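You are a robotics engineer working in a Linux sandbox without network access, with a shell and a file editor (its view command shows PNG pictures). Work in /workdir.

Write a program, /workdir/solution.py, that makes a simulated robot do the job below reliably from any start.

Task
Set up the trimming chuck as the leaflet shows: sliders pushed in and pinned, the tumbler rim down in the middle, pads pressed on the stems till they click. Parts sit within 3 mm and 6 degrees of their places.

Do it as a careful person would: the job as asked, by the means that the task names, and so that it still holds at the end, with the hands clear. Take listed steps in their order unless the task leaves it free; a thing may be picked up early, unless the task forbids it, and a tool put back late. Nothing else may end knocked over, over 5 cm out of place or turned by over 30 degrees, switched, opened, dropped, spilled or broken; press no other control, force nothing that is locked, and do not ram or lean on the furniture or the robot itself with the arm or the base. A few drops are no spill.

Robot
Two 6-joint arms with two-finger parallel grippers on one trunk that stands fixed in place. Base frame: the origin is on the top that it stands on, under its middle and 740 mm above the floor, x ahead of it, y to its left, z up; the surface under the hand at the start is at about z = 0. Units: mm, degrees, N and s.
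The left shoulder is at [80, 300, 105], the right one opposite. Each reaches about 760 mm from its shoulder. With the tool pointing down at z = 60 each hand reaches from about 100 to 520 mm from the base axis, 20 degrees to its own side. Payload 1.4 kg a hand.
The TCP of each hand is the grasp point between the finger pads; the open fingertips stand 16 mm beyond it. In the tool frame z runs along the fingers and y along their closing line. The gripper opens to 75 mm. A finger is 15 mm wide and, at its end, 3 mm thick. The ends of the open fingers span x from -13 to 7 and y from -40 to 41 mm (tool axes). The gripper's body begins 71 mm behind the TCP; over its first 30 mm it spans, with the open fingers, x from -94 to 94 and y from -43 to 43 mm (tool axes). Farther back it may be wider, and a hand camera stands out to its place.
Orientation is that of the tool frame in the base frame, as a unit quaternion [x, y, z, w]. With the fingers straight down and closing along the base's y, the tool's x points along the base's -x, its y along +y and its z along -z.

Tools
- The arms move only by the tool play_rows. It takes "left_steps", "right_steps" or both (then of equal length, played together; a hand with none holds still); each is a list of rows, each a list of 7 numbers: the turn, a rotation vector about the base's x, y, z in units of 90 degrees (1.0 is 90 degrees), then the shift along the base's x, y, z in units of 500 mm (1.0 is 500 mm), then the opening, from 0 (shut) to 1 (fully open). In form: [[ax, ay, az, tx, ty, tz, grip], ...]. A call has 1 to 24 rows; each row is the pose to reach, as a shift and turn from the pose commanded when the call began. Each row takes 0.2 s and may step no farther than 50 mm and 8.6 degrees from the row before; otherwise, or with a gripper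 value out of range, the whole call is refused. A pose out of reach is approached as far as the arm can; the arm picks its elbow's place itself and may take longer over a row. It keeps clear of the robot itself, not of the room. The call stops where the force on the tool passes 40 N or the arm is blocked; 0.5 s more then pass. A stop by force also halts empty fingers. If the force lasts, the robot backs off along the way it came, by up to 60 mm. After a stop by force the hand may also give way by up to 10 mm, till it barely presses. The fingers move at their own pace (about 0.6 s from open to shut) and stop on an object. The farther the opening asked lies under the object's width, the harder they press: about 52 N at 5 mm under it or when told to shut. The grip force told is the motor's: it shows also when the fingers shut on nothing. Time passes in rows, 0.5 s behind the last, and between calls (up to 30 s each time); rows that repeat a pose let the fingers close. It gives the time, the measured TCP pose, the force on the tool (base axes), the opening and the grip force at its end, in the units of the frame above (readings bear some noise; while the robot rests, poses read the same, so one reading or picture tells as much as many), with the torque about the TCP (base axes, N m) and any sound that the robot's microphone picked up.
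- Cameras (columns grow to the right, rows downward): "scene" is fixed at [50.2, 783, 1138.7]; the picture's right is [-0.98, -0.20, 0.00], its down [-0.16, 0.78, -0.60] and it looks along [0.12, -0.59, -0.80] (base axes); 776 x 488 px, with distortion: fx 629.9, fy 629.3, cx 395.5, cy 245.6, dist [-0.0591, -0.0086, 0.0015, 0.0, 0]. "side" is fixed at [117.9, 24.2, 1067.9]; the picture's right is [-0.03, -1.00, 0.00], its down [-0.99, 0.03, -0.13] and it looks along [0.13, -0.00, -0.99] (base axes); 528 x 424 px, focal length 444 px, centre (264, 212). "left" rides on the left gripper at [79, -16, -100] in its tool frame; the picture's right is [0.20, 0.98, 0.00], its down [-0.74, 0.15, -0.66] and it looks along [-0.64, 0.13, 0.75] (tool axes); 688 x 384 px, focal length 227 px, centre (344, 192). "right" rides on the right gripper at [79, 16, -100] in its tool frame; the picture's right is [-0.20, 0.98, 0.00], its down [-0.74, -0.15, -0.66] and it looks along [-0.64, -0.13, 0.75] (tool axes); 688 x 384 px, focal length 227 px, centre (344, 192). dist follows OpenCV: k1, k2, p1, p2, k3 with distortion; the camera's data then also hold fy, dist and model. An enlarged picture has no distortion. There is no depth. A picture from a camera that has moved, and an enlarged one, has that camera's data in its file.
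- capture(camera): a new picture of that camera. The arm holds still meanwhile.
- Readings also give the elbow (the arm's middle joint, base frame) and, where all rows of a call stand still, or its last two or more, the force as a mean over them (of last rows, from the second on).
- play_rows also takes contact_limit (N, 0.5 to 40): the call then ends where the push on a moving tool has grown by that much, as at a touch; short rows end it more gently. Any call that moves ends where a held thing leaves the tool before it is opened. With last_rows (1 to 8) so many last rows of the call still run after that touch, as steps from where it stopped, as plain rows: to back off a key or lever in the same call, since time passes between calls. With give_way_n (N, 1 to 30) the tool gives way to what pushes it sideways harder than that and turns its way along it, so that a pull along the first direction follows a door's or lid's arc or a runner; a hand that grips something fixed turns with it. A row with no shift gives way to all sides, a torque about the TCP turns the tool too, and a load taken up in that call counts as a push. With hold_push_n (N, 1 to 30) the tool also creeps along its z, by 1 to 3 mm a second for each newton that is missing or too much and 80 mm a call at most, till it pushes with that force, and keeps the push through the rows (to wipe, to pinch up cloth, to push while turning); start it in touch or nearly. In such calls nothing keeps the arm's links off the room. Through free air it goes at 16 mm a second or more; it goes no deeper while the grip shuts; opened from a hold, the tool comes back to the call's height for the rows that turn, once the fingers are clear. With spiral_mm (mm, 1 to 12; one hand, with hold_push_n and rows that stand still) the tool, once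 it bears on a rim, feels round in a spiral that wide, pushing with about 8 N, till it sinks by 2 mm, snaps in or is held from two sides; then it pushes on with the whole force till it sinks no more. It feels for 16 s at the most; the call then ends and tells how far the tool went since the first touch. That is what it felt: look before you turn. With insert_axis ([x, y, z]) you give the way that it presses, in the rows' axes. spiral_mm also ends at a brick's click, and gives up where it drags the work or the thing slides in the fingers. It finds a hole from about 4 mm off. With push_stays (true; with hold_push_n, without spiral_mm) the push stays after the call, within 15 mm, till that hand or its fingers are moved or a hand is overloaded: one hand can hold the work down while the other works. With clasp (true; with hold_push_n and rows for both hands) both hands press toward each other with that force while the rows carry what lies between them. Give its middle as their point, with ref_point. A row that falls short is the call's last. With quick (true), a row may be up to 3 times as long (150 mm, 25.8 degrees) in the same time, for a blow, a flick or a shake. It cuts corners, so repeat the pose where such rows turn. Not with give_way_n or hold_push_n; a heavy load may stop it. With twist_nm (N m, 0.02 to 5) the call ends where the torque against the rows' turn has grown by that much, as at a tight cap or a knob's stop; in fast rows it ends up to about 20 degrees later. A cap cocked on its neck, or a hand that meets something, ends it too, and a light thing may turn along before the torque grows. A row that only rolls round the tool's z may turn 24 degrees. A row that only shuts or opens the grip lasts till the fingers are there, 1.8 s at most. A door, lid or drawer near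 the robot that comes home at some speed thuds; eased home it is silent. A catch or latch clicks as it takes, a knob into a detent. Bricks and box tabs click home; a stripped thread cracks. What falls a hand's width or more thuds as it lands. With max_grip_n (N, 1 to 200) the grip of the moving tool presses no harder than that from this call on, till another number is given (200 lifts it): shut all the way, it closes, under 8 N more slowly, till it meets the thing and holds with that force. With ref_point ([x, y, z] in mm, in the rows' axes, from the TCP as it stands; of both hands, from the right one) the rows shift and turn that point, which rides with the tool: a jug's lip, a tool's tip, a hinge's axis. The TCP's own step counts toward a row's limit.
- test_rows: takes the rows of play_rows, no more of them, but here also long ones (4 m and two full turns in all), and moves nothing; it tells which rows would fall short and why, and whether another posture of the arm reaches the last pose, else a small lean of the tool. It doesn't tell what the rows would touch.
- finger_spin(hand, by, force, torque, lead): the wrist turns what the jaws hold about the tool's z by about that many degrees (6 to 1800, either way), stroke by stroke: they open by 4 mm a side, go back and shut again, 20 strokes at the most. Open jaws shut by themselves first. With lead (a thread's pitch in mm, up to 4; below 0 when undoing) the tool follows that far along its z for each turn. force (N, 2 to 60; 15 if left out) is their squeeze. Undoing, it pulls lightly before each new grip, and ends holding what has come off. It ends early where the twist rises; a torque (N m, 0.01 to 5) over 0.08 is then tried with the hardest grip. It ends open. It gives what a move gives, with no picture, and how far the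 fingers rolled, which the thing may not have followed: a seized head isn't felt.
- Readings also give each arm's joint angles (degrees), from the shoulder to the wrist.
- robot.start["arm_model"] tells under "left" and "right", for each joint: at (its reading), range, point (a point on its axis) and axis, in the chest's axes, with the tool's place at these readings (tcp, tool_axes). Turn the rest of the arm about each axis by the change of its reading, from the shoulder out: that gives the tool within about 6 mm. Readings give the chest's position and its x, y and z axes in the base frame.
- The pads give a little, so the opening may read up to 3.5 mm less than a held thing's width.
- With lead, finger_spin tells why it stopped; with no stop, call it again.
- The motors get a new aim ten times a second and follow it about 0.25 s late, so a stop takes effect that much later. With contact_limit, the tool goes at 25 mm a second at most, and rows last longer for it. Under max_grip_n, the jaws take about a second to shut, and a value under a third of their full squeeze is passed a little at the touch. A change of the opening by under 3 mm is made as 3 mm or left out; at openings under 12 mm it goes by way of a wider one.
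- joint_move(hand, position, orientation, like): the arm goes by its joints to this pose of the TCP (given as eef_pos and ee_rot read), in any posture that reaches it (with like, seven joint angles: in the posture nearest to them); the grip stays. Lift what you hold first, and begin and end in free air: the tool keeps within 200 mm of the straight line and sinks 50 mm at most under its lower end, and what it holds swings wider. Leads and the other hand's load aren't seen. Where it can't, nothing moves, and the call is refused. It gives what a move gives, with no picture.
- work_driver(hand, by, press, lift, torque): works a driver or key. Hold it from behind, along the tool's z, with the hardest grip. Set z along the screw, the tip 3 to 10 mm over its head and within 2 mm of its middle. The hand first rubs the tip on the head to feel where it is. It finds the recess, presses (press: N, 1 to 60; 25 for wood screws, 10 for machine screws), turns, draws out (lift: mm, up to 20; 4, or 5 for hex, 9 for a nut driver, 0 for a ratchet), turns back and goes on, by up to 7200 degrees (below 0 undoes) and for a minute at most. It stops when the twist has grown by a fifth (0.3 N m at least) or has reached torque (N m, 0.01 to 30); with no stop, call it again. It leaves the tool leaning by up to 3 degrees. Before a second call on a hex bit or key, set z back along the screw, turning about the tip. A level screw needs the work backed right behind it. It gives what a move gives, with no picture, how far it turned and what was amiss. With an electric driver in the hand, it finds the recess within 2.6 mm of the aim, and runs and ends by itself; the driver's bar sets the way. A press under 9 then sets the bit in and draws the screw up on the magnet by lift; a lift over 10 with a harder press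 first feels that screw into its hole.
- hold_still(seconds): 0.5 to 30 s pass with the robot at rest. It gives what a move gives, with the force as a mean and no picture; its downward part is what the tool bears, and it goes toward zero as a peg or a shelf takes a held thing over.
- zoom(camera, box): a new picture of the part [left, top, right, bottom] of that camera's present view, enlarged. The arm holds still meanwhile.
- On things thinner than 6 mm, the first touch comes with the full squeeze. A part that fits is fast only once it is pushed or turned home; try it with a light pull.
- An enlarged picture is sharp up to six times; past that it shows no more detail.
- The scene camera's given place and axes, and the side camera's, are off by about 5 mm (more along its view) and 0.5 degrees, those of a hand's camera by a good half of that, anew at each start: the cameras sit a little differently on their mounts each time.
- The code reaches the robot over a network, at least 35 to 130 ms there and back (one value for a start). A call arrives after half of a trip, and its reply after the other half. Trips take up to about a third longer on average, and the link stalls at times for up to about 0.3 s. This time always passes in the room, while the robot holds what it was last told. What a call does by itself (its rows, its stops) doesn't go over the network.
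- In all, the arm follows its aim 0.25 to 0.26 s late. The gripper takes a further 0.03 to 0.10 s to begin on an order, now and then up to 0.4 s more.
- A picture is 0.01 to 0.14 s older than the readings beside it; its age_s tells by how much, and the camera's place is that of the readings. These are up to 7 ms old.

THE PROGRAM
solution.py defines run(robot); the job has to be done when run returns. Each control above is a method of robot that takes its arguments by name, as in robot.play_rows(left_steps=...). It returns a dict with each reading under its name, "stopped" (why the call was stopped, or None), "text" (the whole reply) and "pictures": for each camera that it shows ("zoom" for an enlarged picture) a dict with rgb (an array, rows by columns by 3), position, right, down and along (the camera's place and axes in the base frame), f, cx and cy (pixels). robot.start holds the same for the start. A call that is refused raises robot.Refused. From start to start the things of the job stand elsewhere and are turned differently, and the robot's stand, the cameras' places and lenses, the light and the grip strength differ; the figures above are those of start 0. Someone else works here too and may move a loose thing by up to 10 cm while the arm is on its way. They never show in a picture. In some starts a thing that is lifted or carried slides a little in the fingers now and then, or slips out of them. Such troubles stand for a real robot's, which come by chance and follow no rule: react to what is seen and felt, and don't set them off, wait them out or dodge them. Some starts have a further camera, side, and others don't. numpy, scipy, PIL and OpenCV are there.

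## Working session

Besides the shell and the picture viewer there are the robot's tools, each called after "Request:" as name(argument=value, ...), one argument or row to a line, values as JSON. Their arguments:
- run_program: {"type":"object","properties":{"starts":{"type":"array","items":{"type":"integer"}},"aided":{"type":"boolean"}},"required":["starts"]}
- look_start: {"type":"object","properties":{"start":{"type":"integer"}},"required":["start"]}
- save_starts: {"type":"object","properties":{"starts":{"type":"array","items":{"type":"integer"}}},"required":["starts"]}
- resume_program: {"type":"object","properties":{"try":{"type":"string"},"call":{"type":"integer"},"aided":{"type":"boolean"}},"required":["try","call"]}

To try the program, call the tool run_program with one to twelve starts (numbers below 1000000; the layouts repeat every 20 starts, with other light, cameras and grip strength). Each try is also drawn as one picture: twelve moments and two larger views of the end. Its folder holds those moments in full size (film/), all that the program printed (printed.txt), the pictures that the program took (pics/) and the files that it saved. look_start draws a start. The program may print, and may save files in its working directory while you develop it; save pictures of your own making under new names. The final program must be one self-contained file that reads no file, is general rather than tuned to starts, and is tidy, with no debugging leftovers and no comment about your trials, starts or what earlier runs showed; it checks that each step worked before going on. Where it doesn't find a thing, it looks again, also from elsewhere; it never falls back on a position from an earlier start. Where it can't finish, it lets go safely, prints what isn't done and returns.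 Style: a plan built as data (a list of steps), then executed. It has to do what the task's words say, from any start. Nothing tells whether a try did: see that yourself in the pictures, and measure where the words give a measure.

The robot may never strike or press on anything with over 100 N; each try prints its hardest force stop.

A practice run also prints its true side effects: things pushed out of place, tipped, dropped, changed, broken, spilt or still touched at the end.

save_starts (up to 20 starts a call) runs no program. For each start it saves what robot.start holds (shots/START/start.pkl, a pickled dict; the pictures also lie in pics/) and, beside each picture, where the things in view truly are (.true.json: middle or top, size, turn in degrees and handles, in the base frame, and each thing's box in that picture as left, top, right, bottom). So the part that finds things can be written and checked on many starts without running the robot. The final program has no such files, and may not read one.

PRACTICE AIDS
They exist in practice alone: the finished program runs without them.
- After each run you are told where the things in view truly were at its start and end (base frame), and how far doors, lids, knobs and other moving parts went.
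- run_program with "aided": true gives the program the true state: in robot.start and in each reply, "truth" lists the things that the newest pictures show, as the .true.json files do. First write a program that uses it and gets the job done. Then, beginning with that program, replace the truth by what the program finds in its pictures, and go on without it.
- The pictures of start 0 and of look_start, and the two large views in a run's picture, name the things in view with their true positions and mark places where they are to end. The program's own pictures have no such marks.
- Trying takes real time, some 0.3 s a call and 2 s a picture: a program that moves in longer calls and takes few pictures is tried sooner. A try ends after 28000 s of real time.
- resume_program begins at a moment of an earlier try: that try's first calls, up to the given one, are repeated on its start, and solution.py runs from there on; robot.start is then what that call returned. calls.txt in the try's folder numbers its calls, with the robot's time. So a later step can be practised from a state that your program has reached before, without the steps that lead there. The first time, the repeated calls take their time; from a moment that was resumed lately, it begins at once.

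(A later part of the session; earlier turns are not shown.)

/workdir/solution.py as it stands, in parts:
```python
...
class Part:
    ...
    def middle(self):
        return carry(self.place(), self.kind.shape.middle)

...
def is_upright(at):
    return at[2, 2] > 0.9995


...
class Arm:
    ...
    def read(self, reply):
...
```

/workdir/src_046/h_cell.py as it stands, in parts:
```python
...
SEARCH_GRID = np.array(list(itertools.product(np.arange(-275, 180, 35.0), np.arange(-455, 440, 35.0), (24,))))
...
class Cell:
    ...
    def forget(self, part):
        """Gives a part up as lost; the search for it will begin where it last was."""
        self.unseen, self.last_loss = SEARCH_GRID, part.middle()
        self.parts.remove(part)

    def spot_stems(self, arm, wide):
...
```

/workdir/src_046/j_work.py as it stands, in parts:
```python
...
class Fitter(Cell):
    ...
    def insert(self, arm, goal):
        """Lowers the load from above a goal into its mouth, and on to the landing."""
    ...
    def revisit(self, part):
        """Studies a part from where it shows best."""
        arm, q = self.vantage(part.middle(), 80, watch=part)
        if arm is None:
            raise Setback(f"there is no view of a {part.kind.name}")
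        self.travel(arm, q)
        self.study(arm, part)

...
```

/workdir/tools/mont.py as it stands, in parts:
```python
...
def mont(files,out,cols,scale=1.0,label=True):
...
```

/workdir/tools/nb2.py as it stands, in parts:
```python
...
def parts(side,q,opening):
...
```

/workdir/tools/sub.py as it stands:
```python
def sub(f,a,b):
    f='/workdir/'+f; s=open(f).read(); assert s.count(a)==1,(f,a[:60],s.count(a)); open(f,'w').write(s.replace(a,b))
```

```bash
cd /workdir && ls; ls -d */048* 2>/dev/null; ls runs 2>/dev/null | tail -8; cat src/j_work.py
```

```text
build.sh
drop.json
exp
final.sh
final_038.py
final_044.py
final_046.py
pics
resume.txt
runs
shots
solution.py
src
src_027
src_031
src_034
src_037
src_041
src_043
src_046
start0
tools
v
runs/048_start123446
runs/048_start250017
runs/048_start31338
runs/048_start480009
runs/048_start70003
runs/048_start999985
047_start651
047_start679
048_start123446
048_start250017
048_start31338
048_start480009
048_start70003
048_start999985


# ---------------------------------------------------------------- taking parts and setting them down

PINCH = np.array([0, 0, 9.0])
SLIDES = np.array([[moved(HERE, np.array([0, pitch, 0, x, 0, z]), PINCH)
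                    for z in np.arange(-4.5, 14, 1.5) for x in range(-8, 9)]
                   for pitch in np.radians((0, -2, 2, -5, 5, *range(8, 37, 4), *range(-8, -37, -4)))])
MISSES = np.array([(0, 0, 0), (0, 0, 0), (1.2, 0, 0), (-0.6, 1, 0), (-0.6, -1, 0)])


def pinched(kind, hold, seen):
    """A part's pose in the tool frame once the fingers have centred and squared it."""
    meant = inverse(hold.tool)
    change = motion(kind, meant, seen)
    step = np.r_[turn_vector(change) * Y, (carry(change, PINCH) - PINCH) * [1, 0, 1]]
    return moved(meant, step, PINCH)


def fit_in_hand(kind, tool, in_hand, view):
    """Fits a held part. It may have slid in the fingers, but the farther it would have, the better that has to show."""
    expected, pivot, radius = tool @ in_hand, carry(tool, PINCH), kind.shape.radius + 16
    fit = refit(kind, expected, [view], belief((0.3, 2, 0.3), (1, 0.25, 0.7), tool[:3, :3]), 2, pivot)
    if fit.support > 0.78:
        return fit
    small, groups = view.around(carry(expected, kind.shape.middle), radius, int(7 * radius)), tool @ SLIDES @ in_hand
    slid = [refit(kind, at, [view], belief((0.5, 3, 0.5), (1.5, 0.4, 1.5), tool[:3, :3]), 2, pivot)
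            for at in best_outlines(kind, small, groups[:5]) + best_outlines(kind, small, groups[5:])[:8]]
    trust = [1, *np.interp([np.dot(offset(kind, expected, other.at), (1, 0.3)) for other in slid], (1.5, 4), (0.86, 0.74))]
    return max(zip([fit, *slid], trust), key=lambda pair: pair[0].support * pair[0].count ** 0.3 * pair[1])[0]


class Fitter(Cell):
    """The cell's handiwork."""

    def __init__(self, robot):
        super().__init__(robot)
        self.oriented = self.reviewed = self.upset = False

    def free_seats(self, kind):
        return [seat_goal(kind, seat) for seat in range(len(kind.seats)) if not self.seated(kind, seat)]

    def next_grasp(self, kind):
        """The best next move for a kind: a part to its seat or a stage nearer to it, or something else out of the way.

        What lies on the plate goes first, before more is built up round it."""
        self.search(KINDS)
        for part in self.loose(kind):
            either_way_up = kind is PAD and part.facing < 0.3 and part.at[2, 2] < 0.5
            if either_way_up or part.merit < 0.7 and (kind.tint or not is_upright(part.at)):
                self.revisit(part)
        if not self.loose(kind) and self.free_seats(kind):
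            self.unseen = SEARCH_GRID
            self.search([kind])
        parts, goals = self.loose(kind), self.free_seats(kind)
        if not parts:
            raise Impasse(f"a {kind.name} is nowhere to be seen")
        parts = [part for part in parts if ground_under(part.middle()) == PLATE_TOP] or parts
        for part in parts:
            seat = seat_entered(kind, part.at)
            if seat is not None:
                parts, goals = [part], [seat_goal(kind, seat)]
                break
        planners = [Planner(self, part) for part in parts]
        grasps = itertools.chain([assign(planners, goals)], (planner.by_stopovers(goals) for planner in planners),
                                 (self.aside(planner.part) for planner in planners if planner.is_cornered()),
                                 map(self.aside, self.in_the_way(parts, goals)))
        grasp = next(filter(None, grasps), None)
        if grasp is None:
            for part in parts:
                self.forget(part)
            for arm in self.arms:
                arm.caution = max(arm.caution - 6, -12)
            raise Setback(f"no hand can bring a {kind.name} to its place")
        return grasp

    def aside(self, part):
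        """A grasp that takes a part to a free place, or None."""
        for roughly in (False, True):
            planner = Planner(self, part, roughly)
            goals = planner.level_places() if roughly else planner.stopovers(BOARD_SPOTS)
            grasp = planner.straight_to([goal for goal in goals if offset(part.kind, goal.at, part.at)[0] > 40])
            if grasp:
                return grasp
        return None

    def in_the_way(self, parts, goals):
        """The loose parts that lie near these parts or goals, the nearest first."""
        def distance(other):
            places = [goal.landing[:3, 3] for goal in goals] + [part.middle() for part in parts if part is not other]
            return np.linalg.norm((places - other.middle())[:, :2], axis=1).min()

        return [other for other in sorted((part for kind in KINDS for part in self.loose(kind)), key=distance)
                if distance(other) < 100 and all(differ(other.kind, other.at, hole, 4, 8) for hole in other.kind.racked)]

    def take(self, grasp):
        """Closes a hand on a part. Gives False, with nothing touched, where a close look calls for a new plan."""
        arm, part, kind, hold, tool = grasp.arm, grasp.part, grasp.part.kind, grasp.hold, grasp.tool
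        arm.grip = min(FULL_OPENING, hold.width + APPROACH_GAP)
        self.travel(arm, arm.calibration.joints(drawn_back(tool, STANDOFF)))
        for lowered in (False, True):
            planned = part.at
            there = self.study(arm, part) and part.seat is None and not differ(kind, planned, part.at, 8, 10)
            tool = motion(kind, planned, part.at) @ tool
            way = [drawn_back(tool, 0.5), drawn_back(tool, 15)]
            if not there or tightness(arm, way, hold.width, APPROACH_GAP - 2, self.obstacles(part), 0.8) == math.inf:
                if lowered:
                    arm.back_off(-STANDOFF * arm.tool()[:3, 2])
                arm.mishaps += [grasp.tool] * (part not in self.parts)
                return False
            if not lowered:
                arm.glide(drawn_back(tool, 24), rest=0)
                arm.sag = 0.5 * (arm.meant - arm.q)
                arm.glide(tool, 4)
        self.check_bearings()
        if np.linalg.norm(carry(arm.tool(), PINCH) - carry(tool, PINCH)) > 1.8:
            arm.settle(tool, carry(tool, PINCH), 1.2)
        in_hand = pinched(kind, hold, inverse(arm.tool()) @ part.at)
        self.reviewed = False
        arm.set_grip(0, max_grip_n=kind.squeeze)
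        print('   closed',arm.opening,arm.reply[arm.side+'_grip_force'],(in_hand@hold.tool)[:3,3])  #DBG
        if not (-13 if hold.askew else -5) < arm.opening - hold.width < 3 + kind.taper:
            part.views = []
            arm.set_grip(hold.width + APPROACH_GAP)
            raise Setback(f"the fingers didn't close on the {kind.name}")
        arm.load, part.holder, part.in_hand = part, arm, in_hand
        part.width, part.askew, part.clicked, part.slipped = hold.width, hold.askew, False, False
        return True

    def regard(self, arm, *points):
        """Looks at the held part, and at some points beside it, to learn just how it sits in the fingers."""
        part, kind = arm.load, arm.load.kind
        if not arm.still_holds():
            raise Setback(f"the {kind.name} has slipped out")
        wide, close = self.look(arm, np.vstack([part.corners(), *points]))
        fit = fit_in_hand(kind, arm.tool(), part.in_hand, self.screened(close, part))
        tool,expected=arm.tool(),part.place()  #DBG
        ch=inverse(tool)@motion(kind,expected,fit.at)@tool; print('   regard %.2f'%fit.support,fit.count,carry(ch,PINCH)-PINCH,np.degrees(turn_vector(ch)),'trim',LOG[-1]['views'][0].camera[:3,3]-LOG[-1]['guess'][:3,3])  #DBG
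        LOG[-1]['fitted']=[(kind.name,fit.at)]  #DBG
        if fit.support > 0.45 and not part.askew:
            part.in_hand = inverse(arm.tool()) @ fit.at
        self.notice(wide)

    def tool_for(self, arm, at):
        """The tool's pose at which its load has this pose."""
        return motion(arm.load.kind, arm.load.place(), at) @ arm.tool()

    def bring(self, arm, goals):
        """Carries the load to a little above one of the goals, and gives that goal; None where it gets to none."""
        part = arm.load
        for _ in range(4):
            planner, hold = Planner(self, part), Hold(inverse(part.in_hand), part.width, 0, part.askew)
            tools, aims, choice = planner.ways_to_put(arm, hold, planner.free(goals))
            if choice.best[0] == math.inf:
                print('   cannot bring',len(goals),len(planner.free(goals)),choice.bound)  #DBG
                return None
            tool, goal = tools[choice.best[1]], aims[choice.best[1]]
            self.travel(arm, arm.calibration.joints(shifted(tool, goal.way()[1])))
            self.regard(arm)
            distance, degrees = apart(tool, self.tool_for(arm, goal.at))
            if distance < 3 and degrees < 4 and planner.free([goal]):
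                return goal
        return None

    def set_down(self, arm, goal):
        """Lowers the load from above a goal till it rests there."""
        arm.glide(self.tool_for(arm, shifted(goal.at, 10 * Z)), 5, 0)
        arm.sag = 0.5 * (arm.meant - arm.q)
        arm.glide(self.tool_for(arm, goal.at), 2)
        arm.press(self.tool_for(arm, goal.at), arm.load.in_hand[:3, 3], -1.5 * Z)
        arm.relax()

    def insert(self, arm, goal):
        """Lowers the load from above a goal into its mouth, and on to the landing."""
        part, kind = arm.load, arm.load.kind
        for miss in MISSES:
            landing = shifted(goal.landing, miss)
            above, mouth = shifted(landing, (goal.depth + 7) * Z), shifted(landing, (goal.depth + 2.5) * Z)
            if part.place()[2, 3] > above[2, 3] + 20:
                arm.glide(self.tool_for(arm, shifted(above, 8 * Z)), 7, 0)
            arm.approach(self.tool_for(arm, above), above[:3, 3], 0.8)
            self.regard(arm, mouth[:3, 3] - 6 * Z)
            self.check_bearings()
            arm.settle(self.tool_for(arm, mouth), mouth[:3, 3], 0.7)
            tool = self.tool_for(arm, landing)
            arm.glide(tool, max(1.8, goal.depth / 10))
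            print('     slid',arm.tool()[:3,3]-tool[:3,3])  #DBG
            if arm.press(tool, part.in_hand[:3, 3], -min(kind.pushes[0], 5) * Z) < goal.depth - 2.5:
                return
            arm.relax()
            arm.back_off(8 * Z, 3, 0)
        self.give_up(kind, goal)

    def drive(self, arm, goal):
        """Pushes the load, which is on its way into a seat, home.

        One that stays well short is taken out again, unless it snaps on: that would pull out what it sits on."""
        part, kind = arm.load, arm.load.kind
        way_out = kind.way_out(goal.seat)
        along, bearing = -unit(way_out), -2.5 * Z * bool(kind.slide)
        for push in kind.pushes:
            tool = shifted(arm.tool(), along * (along @ (goal.at - part.place())[:3, 3]))
            if kind.slide:
                arm.relax()
                arm.follow(arm.line(tool, 3), lead=arm.lead_for(bearing, part.middle_in_hand(), arm.q))
            arm.press(tool, PINCH, push * along, bearing)
            if part.clicked or not kind.clicks:
                self.pressed.add((kind, goal.seat))
            elif push < kind.pushes[-1]:
                continue
            arm.relax()
            self.regard(arm)
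            print('   held at',(inverse(goal.at)@part.place())[:3,3])  #DBG
            short = along @ (goal.at - part.place())[:3, 3]
            if short < (1.4 if push < kind.pushes[-1] else 3.5) or kind.clicks and (part.clicked or short < kind.depth - 3):
                return
        self.pull(arm, way_out * (1 + 2 / np.linalg.norm(way_out)) - (part.place() - goal.at)[:3, 3], 3)
        self.give_up(kind, goal)

    def pull(self, arm, shift, step):
        """Draws the load away from what it touches. One that is caught is let go there, lest it drag the chuck along."""
        part, start = arm.load, arm.tool()
        arm.back_off(shift, step, 0)
        print('     lag %.1f'%apart(arm.tool(), arm.tool(arm.meant))[0])  #DBG
        if apart(arm.tool(), arm.tool(arm.meant))[0] > 8:
            arm.glide(start, step)
            arm.relax()
            self.let_go(arm, Goal(part.place(), LIFT))
            raise Setback(f"the {part.kind.name} was caught")

    def give_up(self, kind, goal):
        """Ends a try to put a part in. Where a pin won't go, its slider is to be pushed in anew."""
        if kind is PIN and goal.seat is not None and self.seated(SLIDER, goal.seat):
            self.pressed.discard((SLIDER, goal.seat))
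            self.seated(SLIDER, goal.seat).seat = None
        raise Setback(f"the {kind.name} didn't go in")

    def let_go(self, arm, goal):
        """Opens the hand, draws it back, and looks where the part has come to rest."""
        part = arm.load
        part.at = part.place() if goal.depth else goal.settled
        arm.load, part.holder, part.views = None, None, []
        arm.set_grip(part.width + RELEASE_GAP)
        arm.back_off(-35 * arm.tool()[:3, 2])
        if self.hidden(part, arm.camera()) > self.hidden(part, shifted(part.at, 200 * Z)) + 0.3:
            self.revisit(part)
        else:
            self.study(arm, part)

    def put(self, arm, *choices):
        """Puts the load at a goal out of the first choice that it can get to, else down anywhere."""
        part = arm.load
        seat = seat_entered(part.kind, part.place())
        if seat is not None:
            goal = seat_goal(part.kind, seat)
        else:
            if self.obstacles().hand_room(arm, arm.q, part.width, part.skin_in_hand()) < 8:
                self.pull(arm, LIFT * Z, 6)
            planner = Planner(self, part)
            choices += (planner.stopovers(PLATE_SPOTS + BOARD_SPOTS), planner.level_places())[part.askew:]
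            goal = next(filter(None, (self.bring(arm, goals) for goals in choices)), None)
            if goal is None:
                raise Setback(f"there is no place for the {part.kind.name}")
            print(' put',part.kind.name,goal.seat,goal.at[:3,3],'tilt %.0f'%angle(goal.at[:3,2],Z))  #DBG
            (self.insert if goal.depth else self.set_down)(arm, goal)
        if goal.seat is not None:
            self.drive(arm, goal)
        self.let_go(arm, goal)

    def recover(self):
        """After a setback: finds out whether a hand has lost its part, gets empty hands clear, and looks again."""
        for arm in self.arms:
            if arm.is_parked() or not self.oriented:
                continue
            arm.mishaps.append(arm.tool())
            if arm.load:
                arm.set_grip(0)
                if arm.still_holds():
                    continue
                print(f"The {arm.load.kind.name} has slipped out of the {arm.side} hand.")
                self.forget(arm.load)
                arm.load = None
            arm.set_grip(max(arm.grip, arm.opening + RELEASE_GAP))
            if self.obstacles().hand_room(arm, arm.q, arm.opening) < 12:
                arm.back_off(-35 * arm.tool()[:3, 2])
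            self.notice(self.look(arm)[0])

    # ------------------------------------------------------------ the steps of the job

    def take_stock(self):
        """Finds the chuck and all parts."""
        if not self.oriented:
            self.get_bearings()
            self.oriented = True
        self.search(KINDS)
        self.wary = False

    def mount(self, kind):
        """Brings one more part of a kind to its seat, or the work a move nearer to that."""
        for arm in self.arms:
            if arm.load:
                again = arm.load.kind is kind and sum(apart(arm.tool(), old)[0] < 70 for old in arm.mishaps) < 3
                return self.put(arm, self.free_seats(kind) if again else [])
        grasp = self.next_grasp(kind)
        print(' take',grasp.part.kind.name,grasp.part.middle(),grasp.arm.side,'to',grasp.goal.seat,'cost %.1f lean %.0f'%(grasp.cost,angle(grasp.hold.tool[:3,2],-Z)))  #DBG
        if self.take(grasp):
            self.put(grasp.arm, [grasp.goal], self.free_seats(kind) if grasp.part.kind is kind else [])

    def review(self):
        """Looks the whole chuck over from two sides, and once more at any part that doesn't show as it should."""
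        views = []
        for _ in range(2):
            arm, q = self.vantage(np.array([0, 0, 70.0]), 95, avoid=[view.hand[1] for view in views])
            if arm is None:
                raise Setback("there is no view of the chuck")
            self.travel(arm, q)
            views.append(self.look(arm, np.vstack([part.corners() for part in self.parts if part.seat is not None]))[1])
        for part in [part for part in self.parts if part.seat is not None]:
            kind, home = part.kind, part.kind.seats[part.seat]
            fit = refit(kind, part.at, [self.screened(view, part) for view in views], belief(1, 1), 2)
            print('   review',kind.name,part.seat,'%.2f'%fit.support,fit.count,(inverse(home)@fit.at)[:3,3],'%.1f'%offset(kind,home,fit.at)[1])  #DBG
            bears_pad = kind is STEM and self.seated(PAD, part.seat)
            if not bears_pad and (fit.support < 0.6 or differ(kind, fit.at, home, 2.2, 4.5)):
                self.revisit(part)
        self.reviewed = True

    def revisit(self, part):
        """Studies a part from where it shows best."""
        arm, q = self.vantage(part.middle(), 80, watch=part)
        if arm is None:
            raise Setback(f"there is no view of a {part.kind.name}")
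        self.travel(arm, q)
        self.study(arm, part)

    def empty_hands(self):
        """Puts what a hand still holds in a free place."""
        for arm in self.arms:
            if arm.load:
                self.put(arm)

    def release(self):
        """Lowers what a hand still holds till it is about to touch something, and lets it go there."""
        for arm in self.arms:
            if arm.load:
                part, obstacles, load = arm.load, self.obstacles(), arm.load.skin_in_hand()
                down = arm.line(shifted(arm.tool(), -200 * Z), 3, whole=False)
                arm.follow(list(itertools.takewhile(lambda q: obstacles.hand_room(arm, q, part.width, load) > 0, down)))
                self.let_go(arm, Goal(part.place(), LIFT))

    def withdraw(self):
        """Takes the hands clear of the work."""
        for arm in self.arms:
            arm.grip = FULL_OPENING if arm.is_parked() else arm.grip
            self.park(arm)
```

```bash
cd /workdir && cat src/k_main.py
```

```text
# ---------------------------------------------------------------- the plan

class Step:
    """A piece of the job: what it is called, how to work at it, and how to tell that it is done."""

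    def __init__(self, name, work, is_done, goes=20):
        self.name, self.work, self.is_done, self.goes = name, work, is_done, goes


LEAFLET_ORDER = [(SLIDER, "push slider {} in"), (PIN, "pin slider {}"), (STEM, "set stem {} in its slider"),
                 (TUMBLER, "set the tumbler rim down in the middle"), (PAD, "press pad {} on till it clicks")]


def mounted(kind, count, cell):
    return len(kind.seats) - len(cell.free_seats(kind)) >= count


def make_plan():
    return [
        Step("find the chuck and the parts", Fitter.take_stock, lambda cell: not cell.wary, goes=3),
        *(Step(words.format(count), functools.partial(Fitter.mount, kind=kind), functools.partial(mounted, kind, count))
          for kind, words in LEAFLET_ORDER for count in range(1, len(kind.seats) + 1)),
        Step("check the chuck", Fitter.review, lambda cell: cell.reviewed, goes=4),
    ]


def hands_empty(cell):
    return not any(arm.load for arm in cell.arms)


def make_ending():
    """Steps that are all tried, however far the job has got."""
    return [
        Step("put down what is held", Fitter.empty_hands, hands_empty, goes=2),
        Step("let go", Fitter.release, hands_empty, goes=2),
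        Step("take the hands clear", Fitter.withdraw, lambda cell: all(arm.is_parked() for arm in cell.arms), goes=4),
    ]


def execute(cell, plan):
    """Works at the first step that isn't done, till all are done or one has used up its goes."""
    while True:
        step = next((step for step in plan if not step.is_done(cell)), None)
        if step is None or step.goes == 0:
            return
        step.goes -= 1
        try:
            if cell.upset:
                cell.recover()
                cell.upset = False
            step.work(cell)
        except Exception as trouble:
            if not isinstance(trouble,Setback): import traceback; print(' ',traceback.format_exc()[-700:])  #DBG
            print(f"Trouble with '{step.name}': {trouble}")
            cell.upset = True
            if isinstance(trouble, Impasse):
                step.goes = min(step.goes, 1)
        if not cell.upset and not cell.wary: checkpoint(cell,str(cell.robot.n))  #DBG


def run(robot):
    cell, plan, ending = Fitter(robot), make_plan(), make_ending()
    cell = restore(robot) or cell  #DBG
    execute(cell, plan)
    for step in ending:
        execute(cell, [step])
    undone = [step.name for step in plan + ending if not step.is_done(cell)]
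    print("Not done: " + "; ".join(undone) if undone else "The chuck is set up.")
```

```bash
cd /workdir && ls runs/048_start123446 && cat runs/048_start123446/printed.txt; ls runs/048_start123446/pics | wc -l; ls runs/048_start123446/pics/*zoom*.png | tail -3
```

```text
calls.txt
film
film.png
pics
printed.txt
solution.py
Trouble with 'pin slider 3': the left arm was stopped: stopped in row 6 (left hand): the held thing left the tool; the commanded pose is now the measured one
The pin has slipped out of the left hand.
Trouble with 'pin slider 3': the left arm doesn't get where it should
Trouble with 'pin slider 3': the pin didn't go in
Trouble with 'press pad 1 on till it clicks': list.remove(x): x not in list
Trouble with 'press pad 3 on till it clicks': the left arm was stopped: out of reach
The chuck is set up.
568
runs/048_start123446/pics/721_zoom.png
runs/048_start123446/pics/725_zoom.png
runs/048_start123446/pics/728_zoom.png
```

```bash
cd /workdir && cat src/i_plan.py; cat tools/mont.py
```

```text
# ---------------------------------------------------------------- choosing a grasp

STANDOFF, LIFT, APPROACH_GAP, RELEASE_GAP = 48.0, 30.0, 15.0, 9.0
PLATE_SPOTS = [[(-76, 0)]]
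BOARD_SPOTS = [[(-95, 150), (-95, 215), (-25, 185), (45, 185), (-95, 275)],
               [(-95, -150), (-95, -215), (-25, -250), (45, -250), (-95, -275)]]


def drawn_back(tool, mm):
    return shifted(tool, -mm * tool[:3, 2])


def motion(kind, at, goal):
    """The motion that takes a part from one pose to another, with no needless turn of a round part about its axis."""
    if not kind.round:
        return goal @ inverse(at)
    rotation = onto(at[:3, 2], goal[:3, 2])
    return pose(rotation, goal[:3, 3] - rotation @ at[:3, 3])


def strain(arm, tools, opening):
    """How awkward each of these poses is for an arm; endless where it can't take it or the hand would meet the ground."""
    q = arm.calibration.joints(tools)
    spare = slack(arm.side, q)
    able = (spare > 3) & (tools[:, 2, 2] < -0.3)
    corners = hand_shape(round(opening)).corners @ tools[able, :3, :3].transpose(0, 2, 1) + tools[able, None, :3, 3]
    able[able] = (corners[..., 2] > ground_under(corners) + 1).all(1)
    cost = (5 / np.maximum(spare, 1) + 3 * (1 + tools[:, 2, 2]) + abs(q[:, 4:]) @ (1 / 2, 1 / 3)
            + 4 * np.maximum(0, -q[:, 2] - 0.6))
    for mishap in arm.mishaps:
        alike = (tools[:, :3, :3] * mishap[:3, :3]).sum((1, 2)) > 2.8
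        cost += np.exp(-np.linalg.norm(tools[:, :3, 3] - mishap[:3, 3], axis=1) / 40) * (1.5 + 2.5 * alike)
    return np.where(able, cost, math.inf)


def tightness(arm, tools, width, gap, obstacles, leeway=0.0):
    """How cramped the hand is at worst: open by a gap in each pose, and shut in the first; endless where it doesn't fit."""
    room = 6.0
    for tool, opening in [(tool, width + gap) for tool in tools] + [(tools[0], width)]:
        q = arm.calibration.joints(tool)
        room = obstacles.hand_room(arm, q, opening, enough=room) if slack(arm.side, q) > 2 - leeway else -math.inf
        if room < -leeway:
            return math.inf
    return 5 / (max(room, 0) + 1)


class Choice:
    """Tool poses to choose from, each with what it costs; their room is checked only when it matters."""

    def __init__(self, costs, check):
        self.costs, self.check = costs, check
        self.bound = costs.min(initial=math.inf)

    def best(self):
        """The least cost, and the number of the pose that has it."""
        best = (math.inf, -1)
        for k in np.argsort(self.costs)[:60]:
            if self.costs[k] + 1 < best[0]:
                best = min(best, (self.costs[k] + self.check(k), k))
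        return best


class Goal:
    """Where a part is to be put: it comes down on the landing, is then moved to at, and rests as settled once let go."""

    def __init__(self, at, rise, depth=0.0, seat=None, landing=None, settled=None, cost=0.0):
        self.at, self.rise, self.depth, self.seat, self.cost = at, rise, depth, seat, cost
        self.landing = at if landing is None else landing
        self.settled = at if settled is None else settled

    def way(self):
        """Some shifts from the goal that lie on the way to it."""
        slide = (self.landing - self.at)[:3, 3]
        return [0 * Z, slide + self.rise * Z, slide + self.rise / 2 * Z] + [slide, slide / 2] * bool(slide.any())


def seat_goal(kind, seat):
    at = kind.seats[seat]
    return Goal(at, kind.rise, kind.depth, seat, shifted(at, kind.slide * at[:3, 0]))


def resting(kind, rotation, spot):
    """The pose in which a part, turned so, touches the ground with its middle over a spot."""
    place = np.r_[spot, 0] - rotation @ kind.shape.middle
    place[2] = ground_under(np.array(spot)) - (kind.shape.corners @ rotation[2]).min()
    return pose(rotation, place)


def rough_holds(part):
    """Holds from all sides that fit a part as it lies, whether or not it is any use so."""
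    kind, holds = part.kind, []
    points = carry(part.at, kind.skin)
    reach = (kind.shape.corners - kind.shape.middle).max(0) * (Z if kind.round else X)
    for share, heading, lean, across in itertools.product((0, -0.5, 0.5), range(0, 360, 15), (0, 20, -20, 35), (2, -2, 5.5)):
        tool = hand_pose(carry(part.at, kind.shape.middle + share * reach), heading, lean) @ pose(None, (-across, 0, -12.5))
        local = carry(inverse(tool), points)
        held = local[(local[:, 2] < FINGERTIP) & (local[:, 0] < 7) & (local[:, 0] > local[:, 2] - 20)]
        if len(held) and local[:, 2].min() > -55:
            left, right = (held[held[:, 1] * s > (held[:, 1] * s).max() - 0.7].mean(0) for s in (1, -1))
            width, skew = left[1] - right[1], angle(left - right, Y)
            if 4 < width < FULL_OPENING - 12 and skew < 40:
                tool = inverse(part.at) @ shifted(tool, tool[:3, 1] * (left + right)[1] / 2)
                holds.append(Hold(tool, width, skew / 6 + abs(across - 2) / 2 + 2 * abs(share) + abs(lean) / 20, askew=True))
    return holds


class Grasp:
    """A planned move: which arm takes a part by which hold, at which tool pose, and where it goes."""

    def __init__(self, cost, arm, part, hold, tool, goal):
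        self.cost, self.arm, self.part, self.hold, self.tool, self.goal = cost, arm, part, hold, tool, goal


class Planner:
    """Finds ways to move one part among the others, by the holds of its kind or else roughly."""

    def __init__(self, cell, part, roughly=False):
        self.arms, self.part, self.kind = cell.arms, part, part.kind
        self.holds, self.spins = (rough_holds(part), HERE[None]) if roughly else (part.kind.holds, part.kind.spins)
        self.obstacles = cell.obstacles(part)
        self.others = [other for other in cell.parts if other is not part]

    def free(self, goals):
        """The goals that no loose part blocks."""
        def blocks(other, goal):
            if other.seat is not None or np.linalg.norm(other.middle() - goal.at[:3, 3]) > 160:
                return False
            points = np.vstack([carry(goal.at, self.kind.skin) + shift for shift in goal.way()])
            return other.kind.shape.gap(carry(inverse(other.at), points)).min() < 1.5

        return [goal for goal in goals if not any(blocks(other, goal) for other in self.others)]

    def ways_to_take(self, arm, hold, at):
        tools = at @ self.spins @ hold.tool

        def check(k):
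            way = [drawn_back(tools[k], mm) for mm in (0, 12, 28, STANDOFF)] + [shifted(tools[k], LIFT * Z)]
            return tightness(arm, way, hold.width, APPROACH_GAP, self.obstacles)

        return tools, Choice(strain(arm, tools, hold.width + APPROACH_GAP), check)

    def ways_to_put(self, arm, hold, goals):
        tools = (np.reshape([goal.at for goal in goals], (-1, 1, 4, 4)) @ (self.spins @ hold.tool)).reshape(-1, 4, 4)
        goals = np.repeat(goals, len(self.spins))
        lowest = tools.copy()
        lowest[:, 2, 3] += [2.5 * bool(self.part.holder and not goal.depth) for goal in goals]

        def check(k):
            way = [shifted(lowest[k], shift) for shift in goals[k].way()] + [drawn_back(lowest[k], mm) for mm in (15, 35)]
            return tightness(arm, way, hold.width, RELEASE_GAP, self.obstacles, 1.2 * bool(self.part.holder))

        costs = [math.inf if hold.askew and goal.depth else goal.cost for goal in goals]
        return tools, goals, Choice(costs + strain(arm, lowest, hold.width + RELEASE_GAP), check)

    def puts(self, goals):
        """For each arm and hold that may serve, the ways to put the part at one of these goals."""
        goals = self.free(goals)
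        puts = [(arm, hold, *self.ways_to_put(arm, hold, goals)[1:]) for arm in self.arms for hold in self.holds]
        return [put for put in puts if put[-1].bound < math.inf]

    def grasp(self, at, puts):
        """The handiest way to take the part from a pose so that the same hold serves to put it down, or None."""
        options = [(arm, hold, goals, put, *self.ways_to_take(arm, hold, at)) for arm, hold, goals, put in puts]
        bounds = [hold.cost + put.bound + take.bound for _, hold, _, put, _, take in options]
        least, best = math.inf, None
        for k in np.argsort(bounds):
            arm, hold, goals, put, tools, take = options[k]
            if bounds[k] + 2 < least and take.best[0] < math.inf and hold.cost + take.best[0] + put.best[0] < least:
                least = hold.cost + take.best[0] + put.best[0]
                best = Grasp(least, arm, self.part, hold, tools[take.best[1]], goals[put.best[1]])
        return best

    def straight_to(self, goals):
        return self.grasp(self.part.at, self.puts(goals))

    def is_cornered(self):
        return self.straight_to(self.stopovers(PLATE_SPOTS + BOARD_SPOTS)) is None

    def by_stopovers(self, goals):
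        """A grasp that takes the part to a place from which it gets to one of the goals in one move, or in two; or None."""
        puts = self.puts(goals)
        for _ in range(2):
            stopovers, onward = self.stopovers(PLATE_SPOTS + BOARD_SPOTS), {}
            for goal in stopovers:
                key = (goal.settled[:3, 2 * self.kind.round:].round(2) + 0).tobytes()
                if key not in onward:
                    onward[key] = self.grasp(goal.settled, puts)
                goal.cost += onward[key].cost / 2 if onward[key] else math.inf
            puts = self.puts([goal for goal in stopovers if goal.cost < math.inf])
            grasp = self.grasp(self.part.at, puts)
            if grasp:
                return grasp
        return None

    def stopovers(self, areas, rests=None):
        """Places to put the part for a while: its rack, and each area's freest spot, the more upright the better."""
        kind = self.kind
        middles = np.array([other.middle()[:2] for other in self.others] + [(1000, 0)])
        goals = [Goal(at, LIFT, RACK_DEPTH) for at in kind.racked]
        for spots in areas:
            spot = max(spots, key=lambda spot: min(np.linalg.norm(middles - spot, axis=1).min(), 110))
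            for rest in rests or [rest for rest in kind.rests[::1 if kind.round else 2] if rest[2, 2] > -0.6]:
                axis = rest[:, 2]
                rights_itself, topples = axis[2] > 0.7 and not kind.racked, -0.6 < axis[2] < -0.3
                settled = resting(kind, onto(axis, Z if rights_itself else axis * [1, 1, not topples]) @ rest, spot)
                if rests or rights_itself or axis[2] < 0.2:
                    goals.append(Goal(resting(kind, rest, spot), LIFT, settled=settled, cost=angle(axis, Z) / 20))
        return goals

    def level_places(self):
        """Free places for the part, tipped just as it is now."""
        rests = [about(Z, yaw) @ self.part.place()[:3, :3] for yaw in range(0, 360, 30)]
        return self.stopovers(BOARD_SPOTS + PLATE_SPOTS, rests)


def assign(planners, goals):
    """The handiest grasp out of the best way to share some parts out among these goals, or None."""
    grasps = {(planner, goal): planner.straight_to([goal]) for planner in planners for goal in goals}
    count = min(len(planners), len(goals))
    sharings = [[grasps[pair] for pair in zip(some, order)] for some in itertools.combinations(planners, count)
                for order in itertools.permutations(goals, count)]
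    best = min(sharings, key=lambda sharing: sum(grasp.cost if grasp else 25 for grasp in sharing))
    return min(filter(None, best), key=lambda grasp: grasp.cost, default=None)
import sys
from PIL import Image, ImageDraw
def mont(files,out,cols,scale=1.0,label=True):
    ims=[Image.open(f).convert('RGB') for f in files]
    ims=[i.resize((int(i.width*scale),int(i.height*scale)),Image.LANCZOS) for i in ims]
    w=max(i.width for i in ims);h=max(i.height for i in ims)
    rows=(len(ims)+cols-1)//cols
    M=Image.new('RGB',(w*cols,h*rows))
    for k,i in enumerate(ims):
        if label: ImageDraw.Draw(i).text((3,3),files[k][-34:],fill=(0,255,255))
        M.paste(i,((k%cols)*w,(k//cols)*h))
    M.save(out)
if __name__=='__main__':
    mont(sys.argv[4:],sys.argv[1],int(sys.argv[2]),float(sys.argv[3]))
```

```bash
cd /workdir && cat tools/why.py | head -30; python3 tools/why.py 048_start123446 2>&1 | cut -c1-260 | head -30; cat src/f_arm.py
```

```text
import pickle,re,glob,sys,numpy as np
for f in sorted(glob.glob('/workdir/runs/%s*/calls.pkl'%sys.argv[1])):
    C=pickle.load(open(f,'rb'))
    for i,(n,name,k,r) in enumerate(C):
        for line in r.get('text','').split('\n'):
            if 'out of reach' in line or 'leant' in line or 'stopped' in line:
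                s='left' if 'left' in line else 'right'
                print(f[14:25],n,re.sub(r'hand out of reach, approached as far as the arm can: row \d+|; the commanded pose.*','',line)[:120],np.round(r[s+'_eef_pos']),np.round(r[s+'_joint angles']))


# ---------------------------------------------------------------- moving an arm

PARKED = {"left": np.radians([30, -22, 20, -24, 0, 0]), "right": np.radians([-30, -22, 20, -24, 0, 0])}
OUT_OF_REACH = "out of reach"


class Setback(Exception):
    """A move that didn't go as meant; the step that made it may be tried again."""


class Impasse(Setback):
    """A setback that a new try is unlikely to get past."""


def joint_friction(q):
    """How far each joint usually trails its command while it turns."""
    return np.radians([0.3, 0.05, 0.1, 0.45, 0.42, 0.42] + [0, 0.8, 0.6, 0.3, 0, 0] * abs(gravity_levers(q)))


class Arm:
    """One arm: q is what its joints read, meant is where they should be, and aim is their command.

    The joints are soft and stick, so each is commanded past its goal by what it is known to trail."""

    STIFFNESS = np.array([80, 80, 80, 10, 10, 10.0])
    ROCKING = 1.4 * np.array([1, 1, -1, 1, -1, -1])

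    def __init__(self, robot, side):
        self.robot, self.side = robot, side
        self.calibration = Calibration(side)
        self.trim = HERE
        self.cast = np.zeros(2)
        self.grip = FULL_OPENING
        self.load = None
        self.mishaps, self.caution = [], 0.0
        self.sag, self.sense = np.zeros(6), np.zeros(6)
        self.read(robot.start)
        self.aim = self.meant = self.q

    def read(self, reply):
        told = pose(Rotation.from_quat(reply[self.side + "_ee_rot"]).as_matrix(), reply[self.side + "_eef_pos"])
        q = joints_for(self.side, told)
        self.q = q if np.isfinite(q).all() else self.q
        self.opening = reply[self.side + "_opening"]
        if self.load:
            self.load.clicked |= any(sound in str(reply.get("heard")) for sound in ("click", "snap"))
            self.load.slipped |= "left the tool" in str(reply.get("stopped"))
        self.reply = reply

    def tool(self, q=None):
        return self.trim @ self.calibration.links(self.q if q is None else q)[2]

    def camera(self):
        return self.tool() @ self.calibration.mount

    def width(self):
        """The true gap between the fingers."""
        return self.load.width if self.load and not self.load.askew else self.opening

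    def still_holds(self):
        return not self.load.slipped and self.opening > self.load.width / 2

    def is_parked(self):
        return abs(self.q - PARKED[self.side]).max() < 0.1

    def joints(self, tool, margin=1.5):
        """The readings for a tool pose, or None where the arm can't take it."""
        q = self.calibration.joints(inverse(self.trim) @ tool)
        return q if slack(self.side, q) > margin else None

    def line(self, goal, step, whole=True):
        """Readings along a straight move of the tool: the whole of it, or as much as the arm reaches."""
        start = self.tool(self.meant)
        distance, degrees = apart(start, goal)
        count = int(max(distance / step, degrees / 4)) + 1
        path = (self.joints(between(start, goal, (k + 1) / count), 0) for k in range(count))
        path = list(itertools.takewhile(lambda q: q is not None, path))
        if whole and len(path) < count:
            raise Setback(f"the {self.side} arm can't reach")
        return path

    def rebase(self, rise=0.0):
        """Commands the arm to where it stands, so that its command is known again."""
        aim = self.q - np.radians([0, rise, 0, 0, 0, 0])
        told = tool_at(self.side, aim)
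        try:
            self.read(self.robot.joint_move(hand=self.side, position=told[:3, 3].tolist(),
                                            orientation=Rotation.from_matrix(told[:3, :3]).as_quat().tolist()))
        except self.robot.Refused:
            print(f"The {self.side} arm goes on from its last command.")
        self.aim = self.meant = aim

    def rows_between(self, start, end):
        for count in itertools.count(int(abs(end - start).max() / 0.12) + 1):
            rows = np.linspace(start, end, count + 1)
            tools = [tool_at(self.side, row) for row in rows]
            if (np.array([apart(a, b) for a, b in zip(tools, tools[1:])]) < (40, 7)).all():
                return list(rows[1:])

    def send(self, rows, options):
        """Plays some rows of joint angles; gives why they were cut short, or None."""
        start = tool_at(self.side, self.aim)
        steps = [[*turn_vector(p @ inverse(start)) / (math.pi / 2), *(p[:3, 3] - start[:3, 3]) / 500,
                  self.grip / FULL_OPENING] for p in (tool_at(self.side, row) for row in rows)]
        self.read(self.robot.play_rows(**{self.side + "_steps": np.array(steps).tolist()}, **options))
        self.aim = rows[-1]
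        self.caution += 4 * ("would meet" in self.reply["text"])
        return self.reply["stopped"] or (OUT_OF_REACH if OUT_OF_REACH in self.reply["text"] else None)

    def play(self, aims, may_fall_short=False, **options):
        """Commands the joints through these angles. Where they prove out of reach, it goes back the way it came."""
        rows = [self.aim]
        for aim in np.clip(np.reshape(aims, (-1, 6)), *JOINT_RANGE[self.side].T):
            rows += self.rows_between(rows[-1], aim)
        for first in range(1, len(rows), 24):
            reason = self.send(rows[first:first + 24], options)
            if reason:
                self.rebase()
                if may_fall_short and ("blocked" in reason or reason == OUT_OF_REACH):
                    return
                if reason == OUT_OF_REACH:
                    self.mishaps.append(self.tool(rows[-1]))
                    reached = abs(rows[:first + 24] - self.q).sum(1).argmin()
                    self.play(rows[max(reached - 1, 0)::-1], True)
                    self.meant = self.aim
                raise Setback(f"the {self.side} arm was stopped: {reason}")

    def follow(self, path, rest=1, lead=0.0):
        """Moves along joint angles, and waits some rows at their end."""
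        aims = []
        for q in path:
            moving = abs(q - self.meant) > math.radians(0.08)
            self.sense = np.where(moving, np.sign(q - self.meant), self.sense)
            self.meant = np.where(moving, q, self.meant)
            aims.append(q + self.sag + self.lead_for_load(q) + joint_friction(q) * self.sense + lead)
        self.play(aims + aims[-1:] * rest)

    def glide(self, goal, step=10, rest=1):
        self.follow(self.line(goal, step), rest)

    def back_off(self, shift, step=7, rest=1):
        self.follow(self.line(shifted(self.tool(), shift), step, whole=False), rest)

    def approach(self, goal, point, trust):
        """Comes down on a goal with a slight turn about a point, and gives by how much it misses that point.

        All joints slide all the way, so they always end on the same side of their play and friction.
        The miss is made up for from now on, by the share that trust gives."""
        end = self.line(goal, math.inf)[-1]
        axes = self.calibration.links(end)[1]
        twists = [np.radians([pitch, 1.2, roll]) @ axes[3:] for pitch in (0, 1.2, -1.2) for roll in (1.2, -1.2)]
        starts = [q for q in (self.joints(moved(goal, np.r_[twist, 8 * Z], point), 0) for twist in twists) if q is not None]
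        start = max(starts, key=lambda q: min(0.016, *abs(end - q) * [1.8, 1, 1, 1, 1, 1]), default=end)
        self.follow([start, start, *np.linspace(start, end, 8)[1:]])
        self.sag = self.sag + trust * np.clip(end - self.q, -0.012, 0.012)
        print('     approach',carry(self.tool() @ inverse(goal), point) - point,np.degrees(end-start))  #DBG
        return carry(self.tool() @ inverse(goal), point) - point

    def settle(self, goal, point, tolerance):
        """Comes down on a goal again and again till a point that rides with the tool is near enough."""
        for attempt in range(5):
            miss = self.approach(goal, point, 0.45 if attempt < 2 else 0.3)
            if math.hypot(miss[0], miss[1]) < tolerance * (1 + attempt / 5) and abs(miss[2]) < tolerance + 1.5:
                return
        if np.linalg.norm(miss) > 4.5:
            raise Setback(f"the {self.side} arm doesn't get where it should")

    def lead_for(self, force, point, q):
        """How far to command each joint past q so that the tool pushes with a force at a point in its own frame."""
        points, axes, tool = self.calibration.links(q)
        return np.cross(axes, carry(tool, point) - points) @ force / 1000 / self.STIFFNESS

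    def lead_for_load(self, q):
        return self.lead_for(self.load.kind.weight * Z, self.load.middle_in_hand(), q) if self.load else 0.0

    def short_of(self, goal, along):
        return (goal[:3, 3] - self.tool()[:3, 3]) @ unit(along)

    def press(self, goal, point, push, bearing=0.0):
        """Pushes at a point in the tool frame with a force, rocking a little, along the force's line through a goal."""
        self.meant = self.line(shifted(goal, -self.short_of(goal, push) * unit(push)), math.inf)[-1]
        self.sense = np.zeros(6)
        steady = self.meant + self.sag + self.lead_for_load(self.q) + self.lead_for(push + bearing, point, self.q)
        rise = np.linspace(self.aim, steady, int(abs(steady - self.aim).max() / 0.02) + 2)[1:]
        self.play([*rise, *(steady + sign * self.ROCKING * joint_friction(self.q) for sign in (1, -1, 1, -1, 0.5, 0))], True)
        print('     press %.1f N short %.1f'%(np.linalg.norm(push),self.short_of(goal,push)),self.tool()[:3,3]-goal[:3,3],self.reply[self.side+'_ft_force'],self.reply.get('heard'))  #DBG
        return self.short_of(goal, push)

    def relax(self):
        """Takes the push off the tool where it stands."""
        self.meant, self.sense = self.q, np.zeros(6)
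        self.play(list(np.linspace(self.aim, self.q, int(abs(self.aim - self.q).max() / 0.03) + 2)[1:]))

    def set_grip(self, opening, **options):
        self.grip = float(np.clip(opening, 0, FULL_OPENING))
        self.play([self.aim] * 3, **options)
```

View /workdir/runs/048_start123446/film.png

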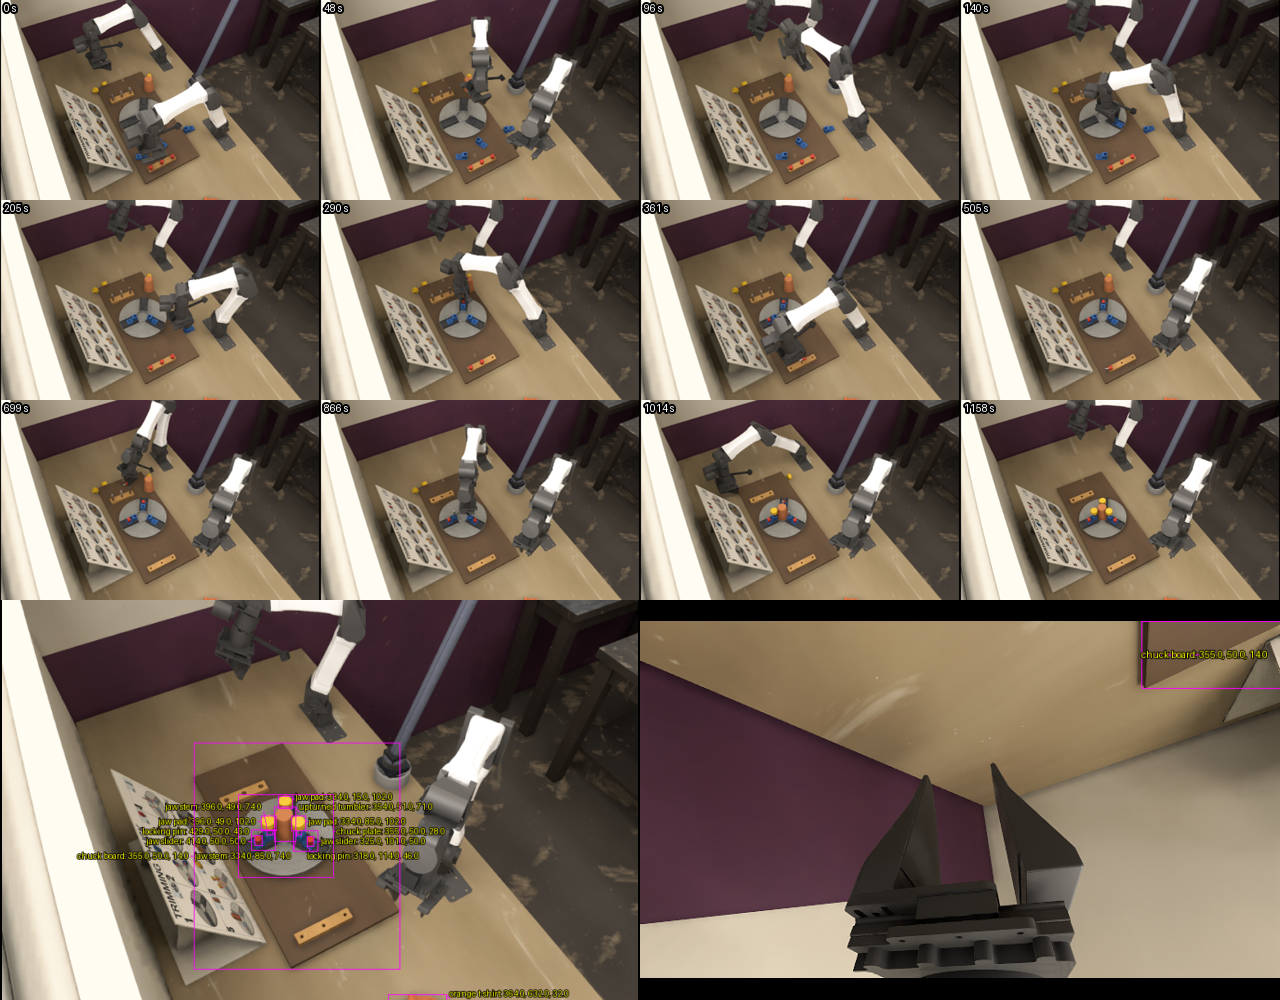

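```bash
cd /workdir && python3 - <<'EOF'
exec(open('/workdir/tools/sub.py').read())
sub('src/j_work.py', """            if either_way_up or part.merit < 0.7 and (kind.tint or not is_upright(part.at)):
                self.revisit(part)
""", """            unsure = part.merit < 0.7 and (kind.tint or not is_upright(part.at))
            if part in self.parts and (either_way_up or unsure):
                self.revisit(part)
""")
sub('src/h_cell.py', """        self.unseen, self.last_loss = SEARCH_GRID, part.middle()
        self.parts.remove(part)
""", """        self.unseen, self.last_loss = SEARCH_GRID, part.middle()
        self.parts = [other for other in self.parts if other is not part]
""")
EOF
cat final.sh; ./final.sh; diff final_046.py solution.py; python3 -m pyflakes solution.py 2>&1 | head; python3 -c "import ast;ast.parse(open('solution.py').read())"; cp solution.py final_049.py; cp -r src src_049
python3 - <<'EOF'
import glob,sys
sys.path.insert(0,'/workdir/tools')
from mont import mont
fs=[sorted(glob.glob(d+'/pics/*zoom*.png'),key=lambda f:int(f.split('/')[-1].split('_')[0]))[-1] for d in sorted(glob.glob('/workdir/runs/048_*'))]
mont(fs,'/workdir/v/end048.png',3,0.6)
EOF
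```

```text
#!/bin/bash
# final.sh [SRC] -> solution.py without debug lines
cd /workdir; cat ${1:-src}/*.py | grep -v '#DBG *$' > solution.py; python -c "import ast;ast.parse(open('solution.py').read())"; wc -l solution.py
2409 solution.py
1699c1699
<         self.parts.remove(part)
---
>         self.parts = [other for other in self.parts if other is not part]
2048c2048,2049
<             if either_way_up or part.merit < 0.7 and (kind.tint or not is_upright(part.at)):
---
>             unsure = part.merit < 0.7 and (kind.tint or not is_upright(part.at))
>             if part in self.parts and (either_way_up or unsure):
python3.13: No module named pyflakes
```

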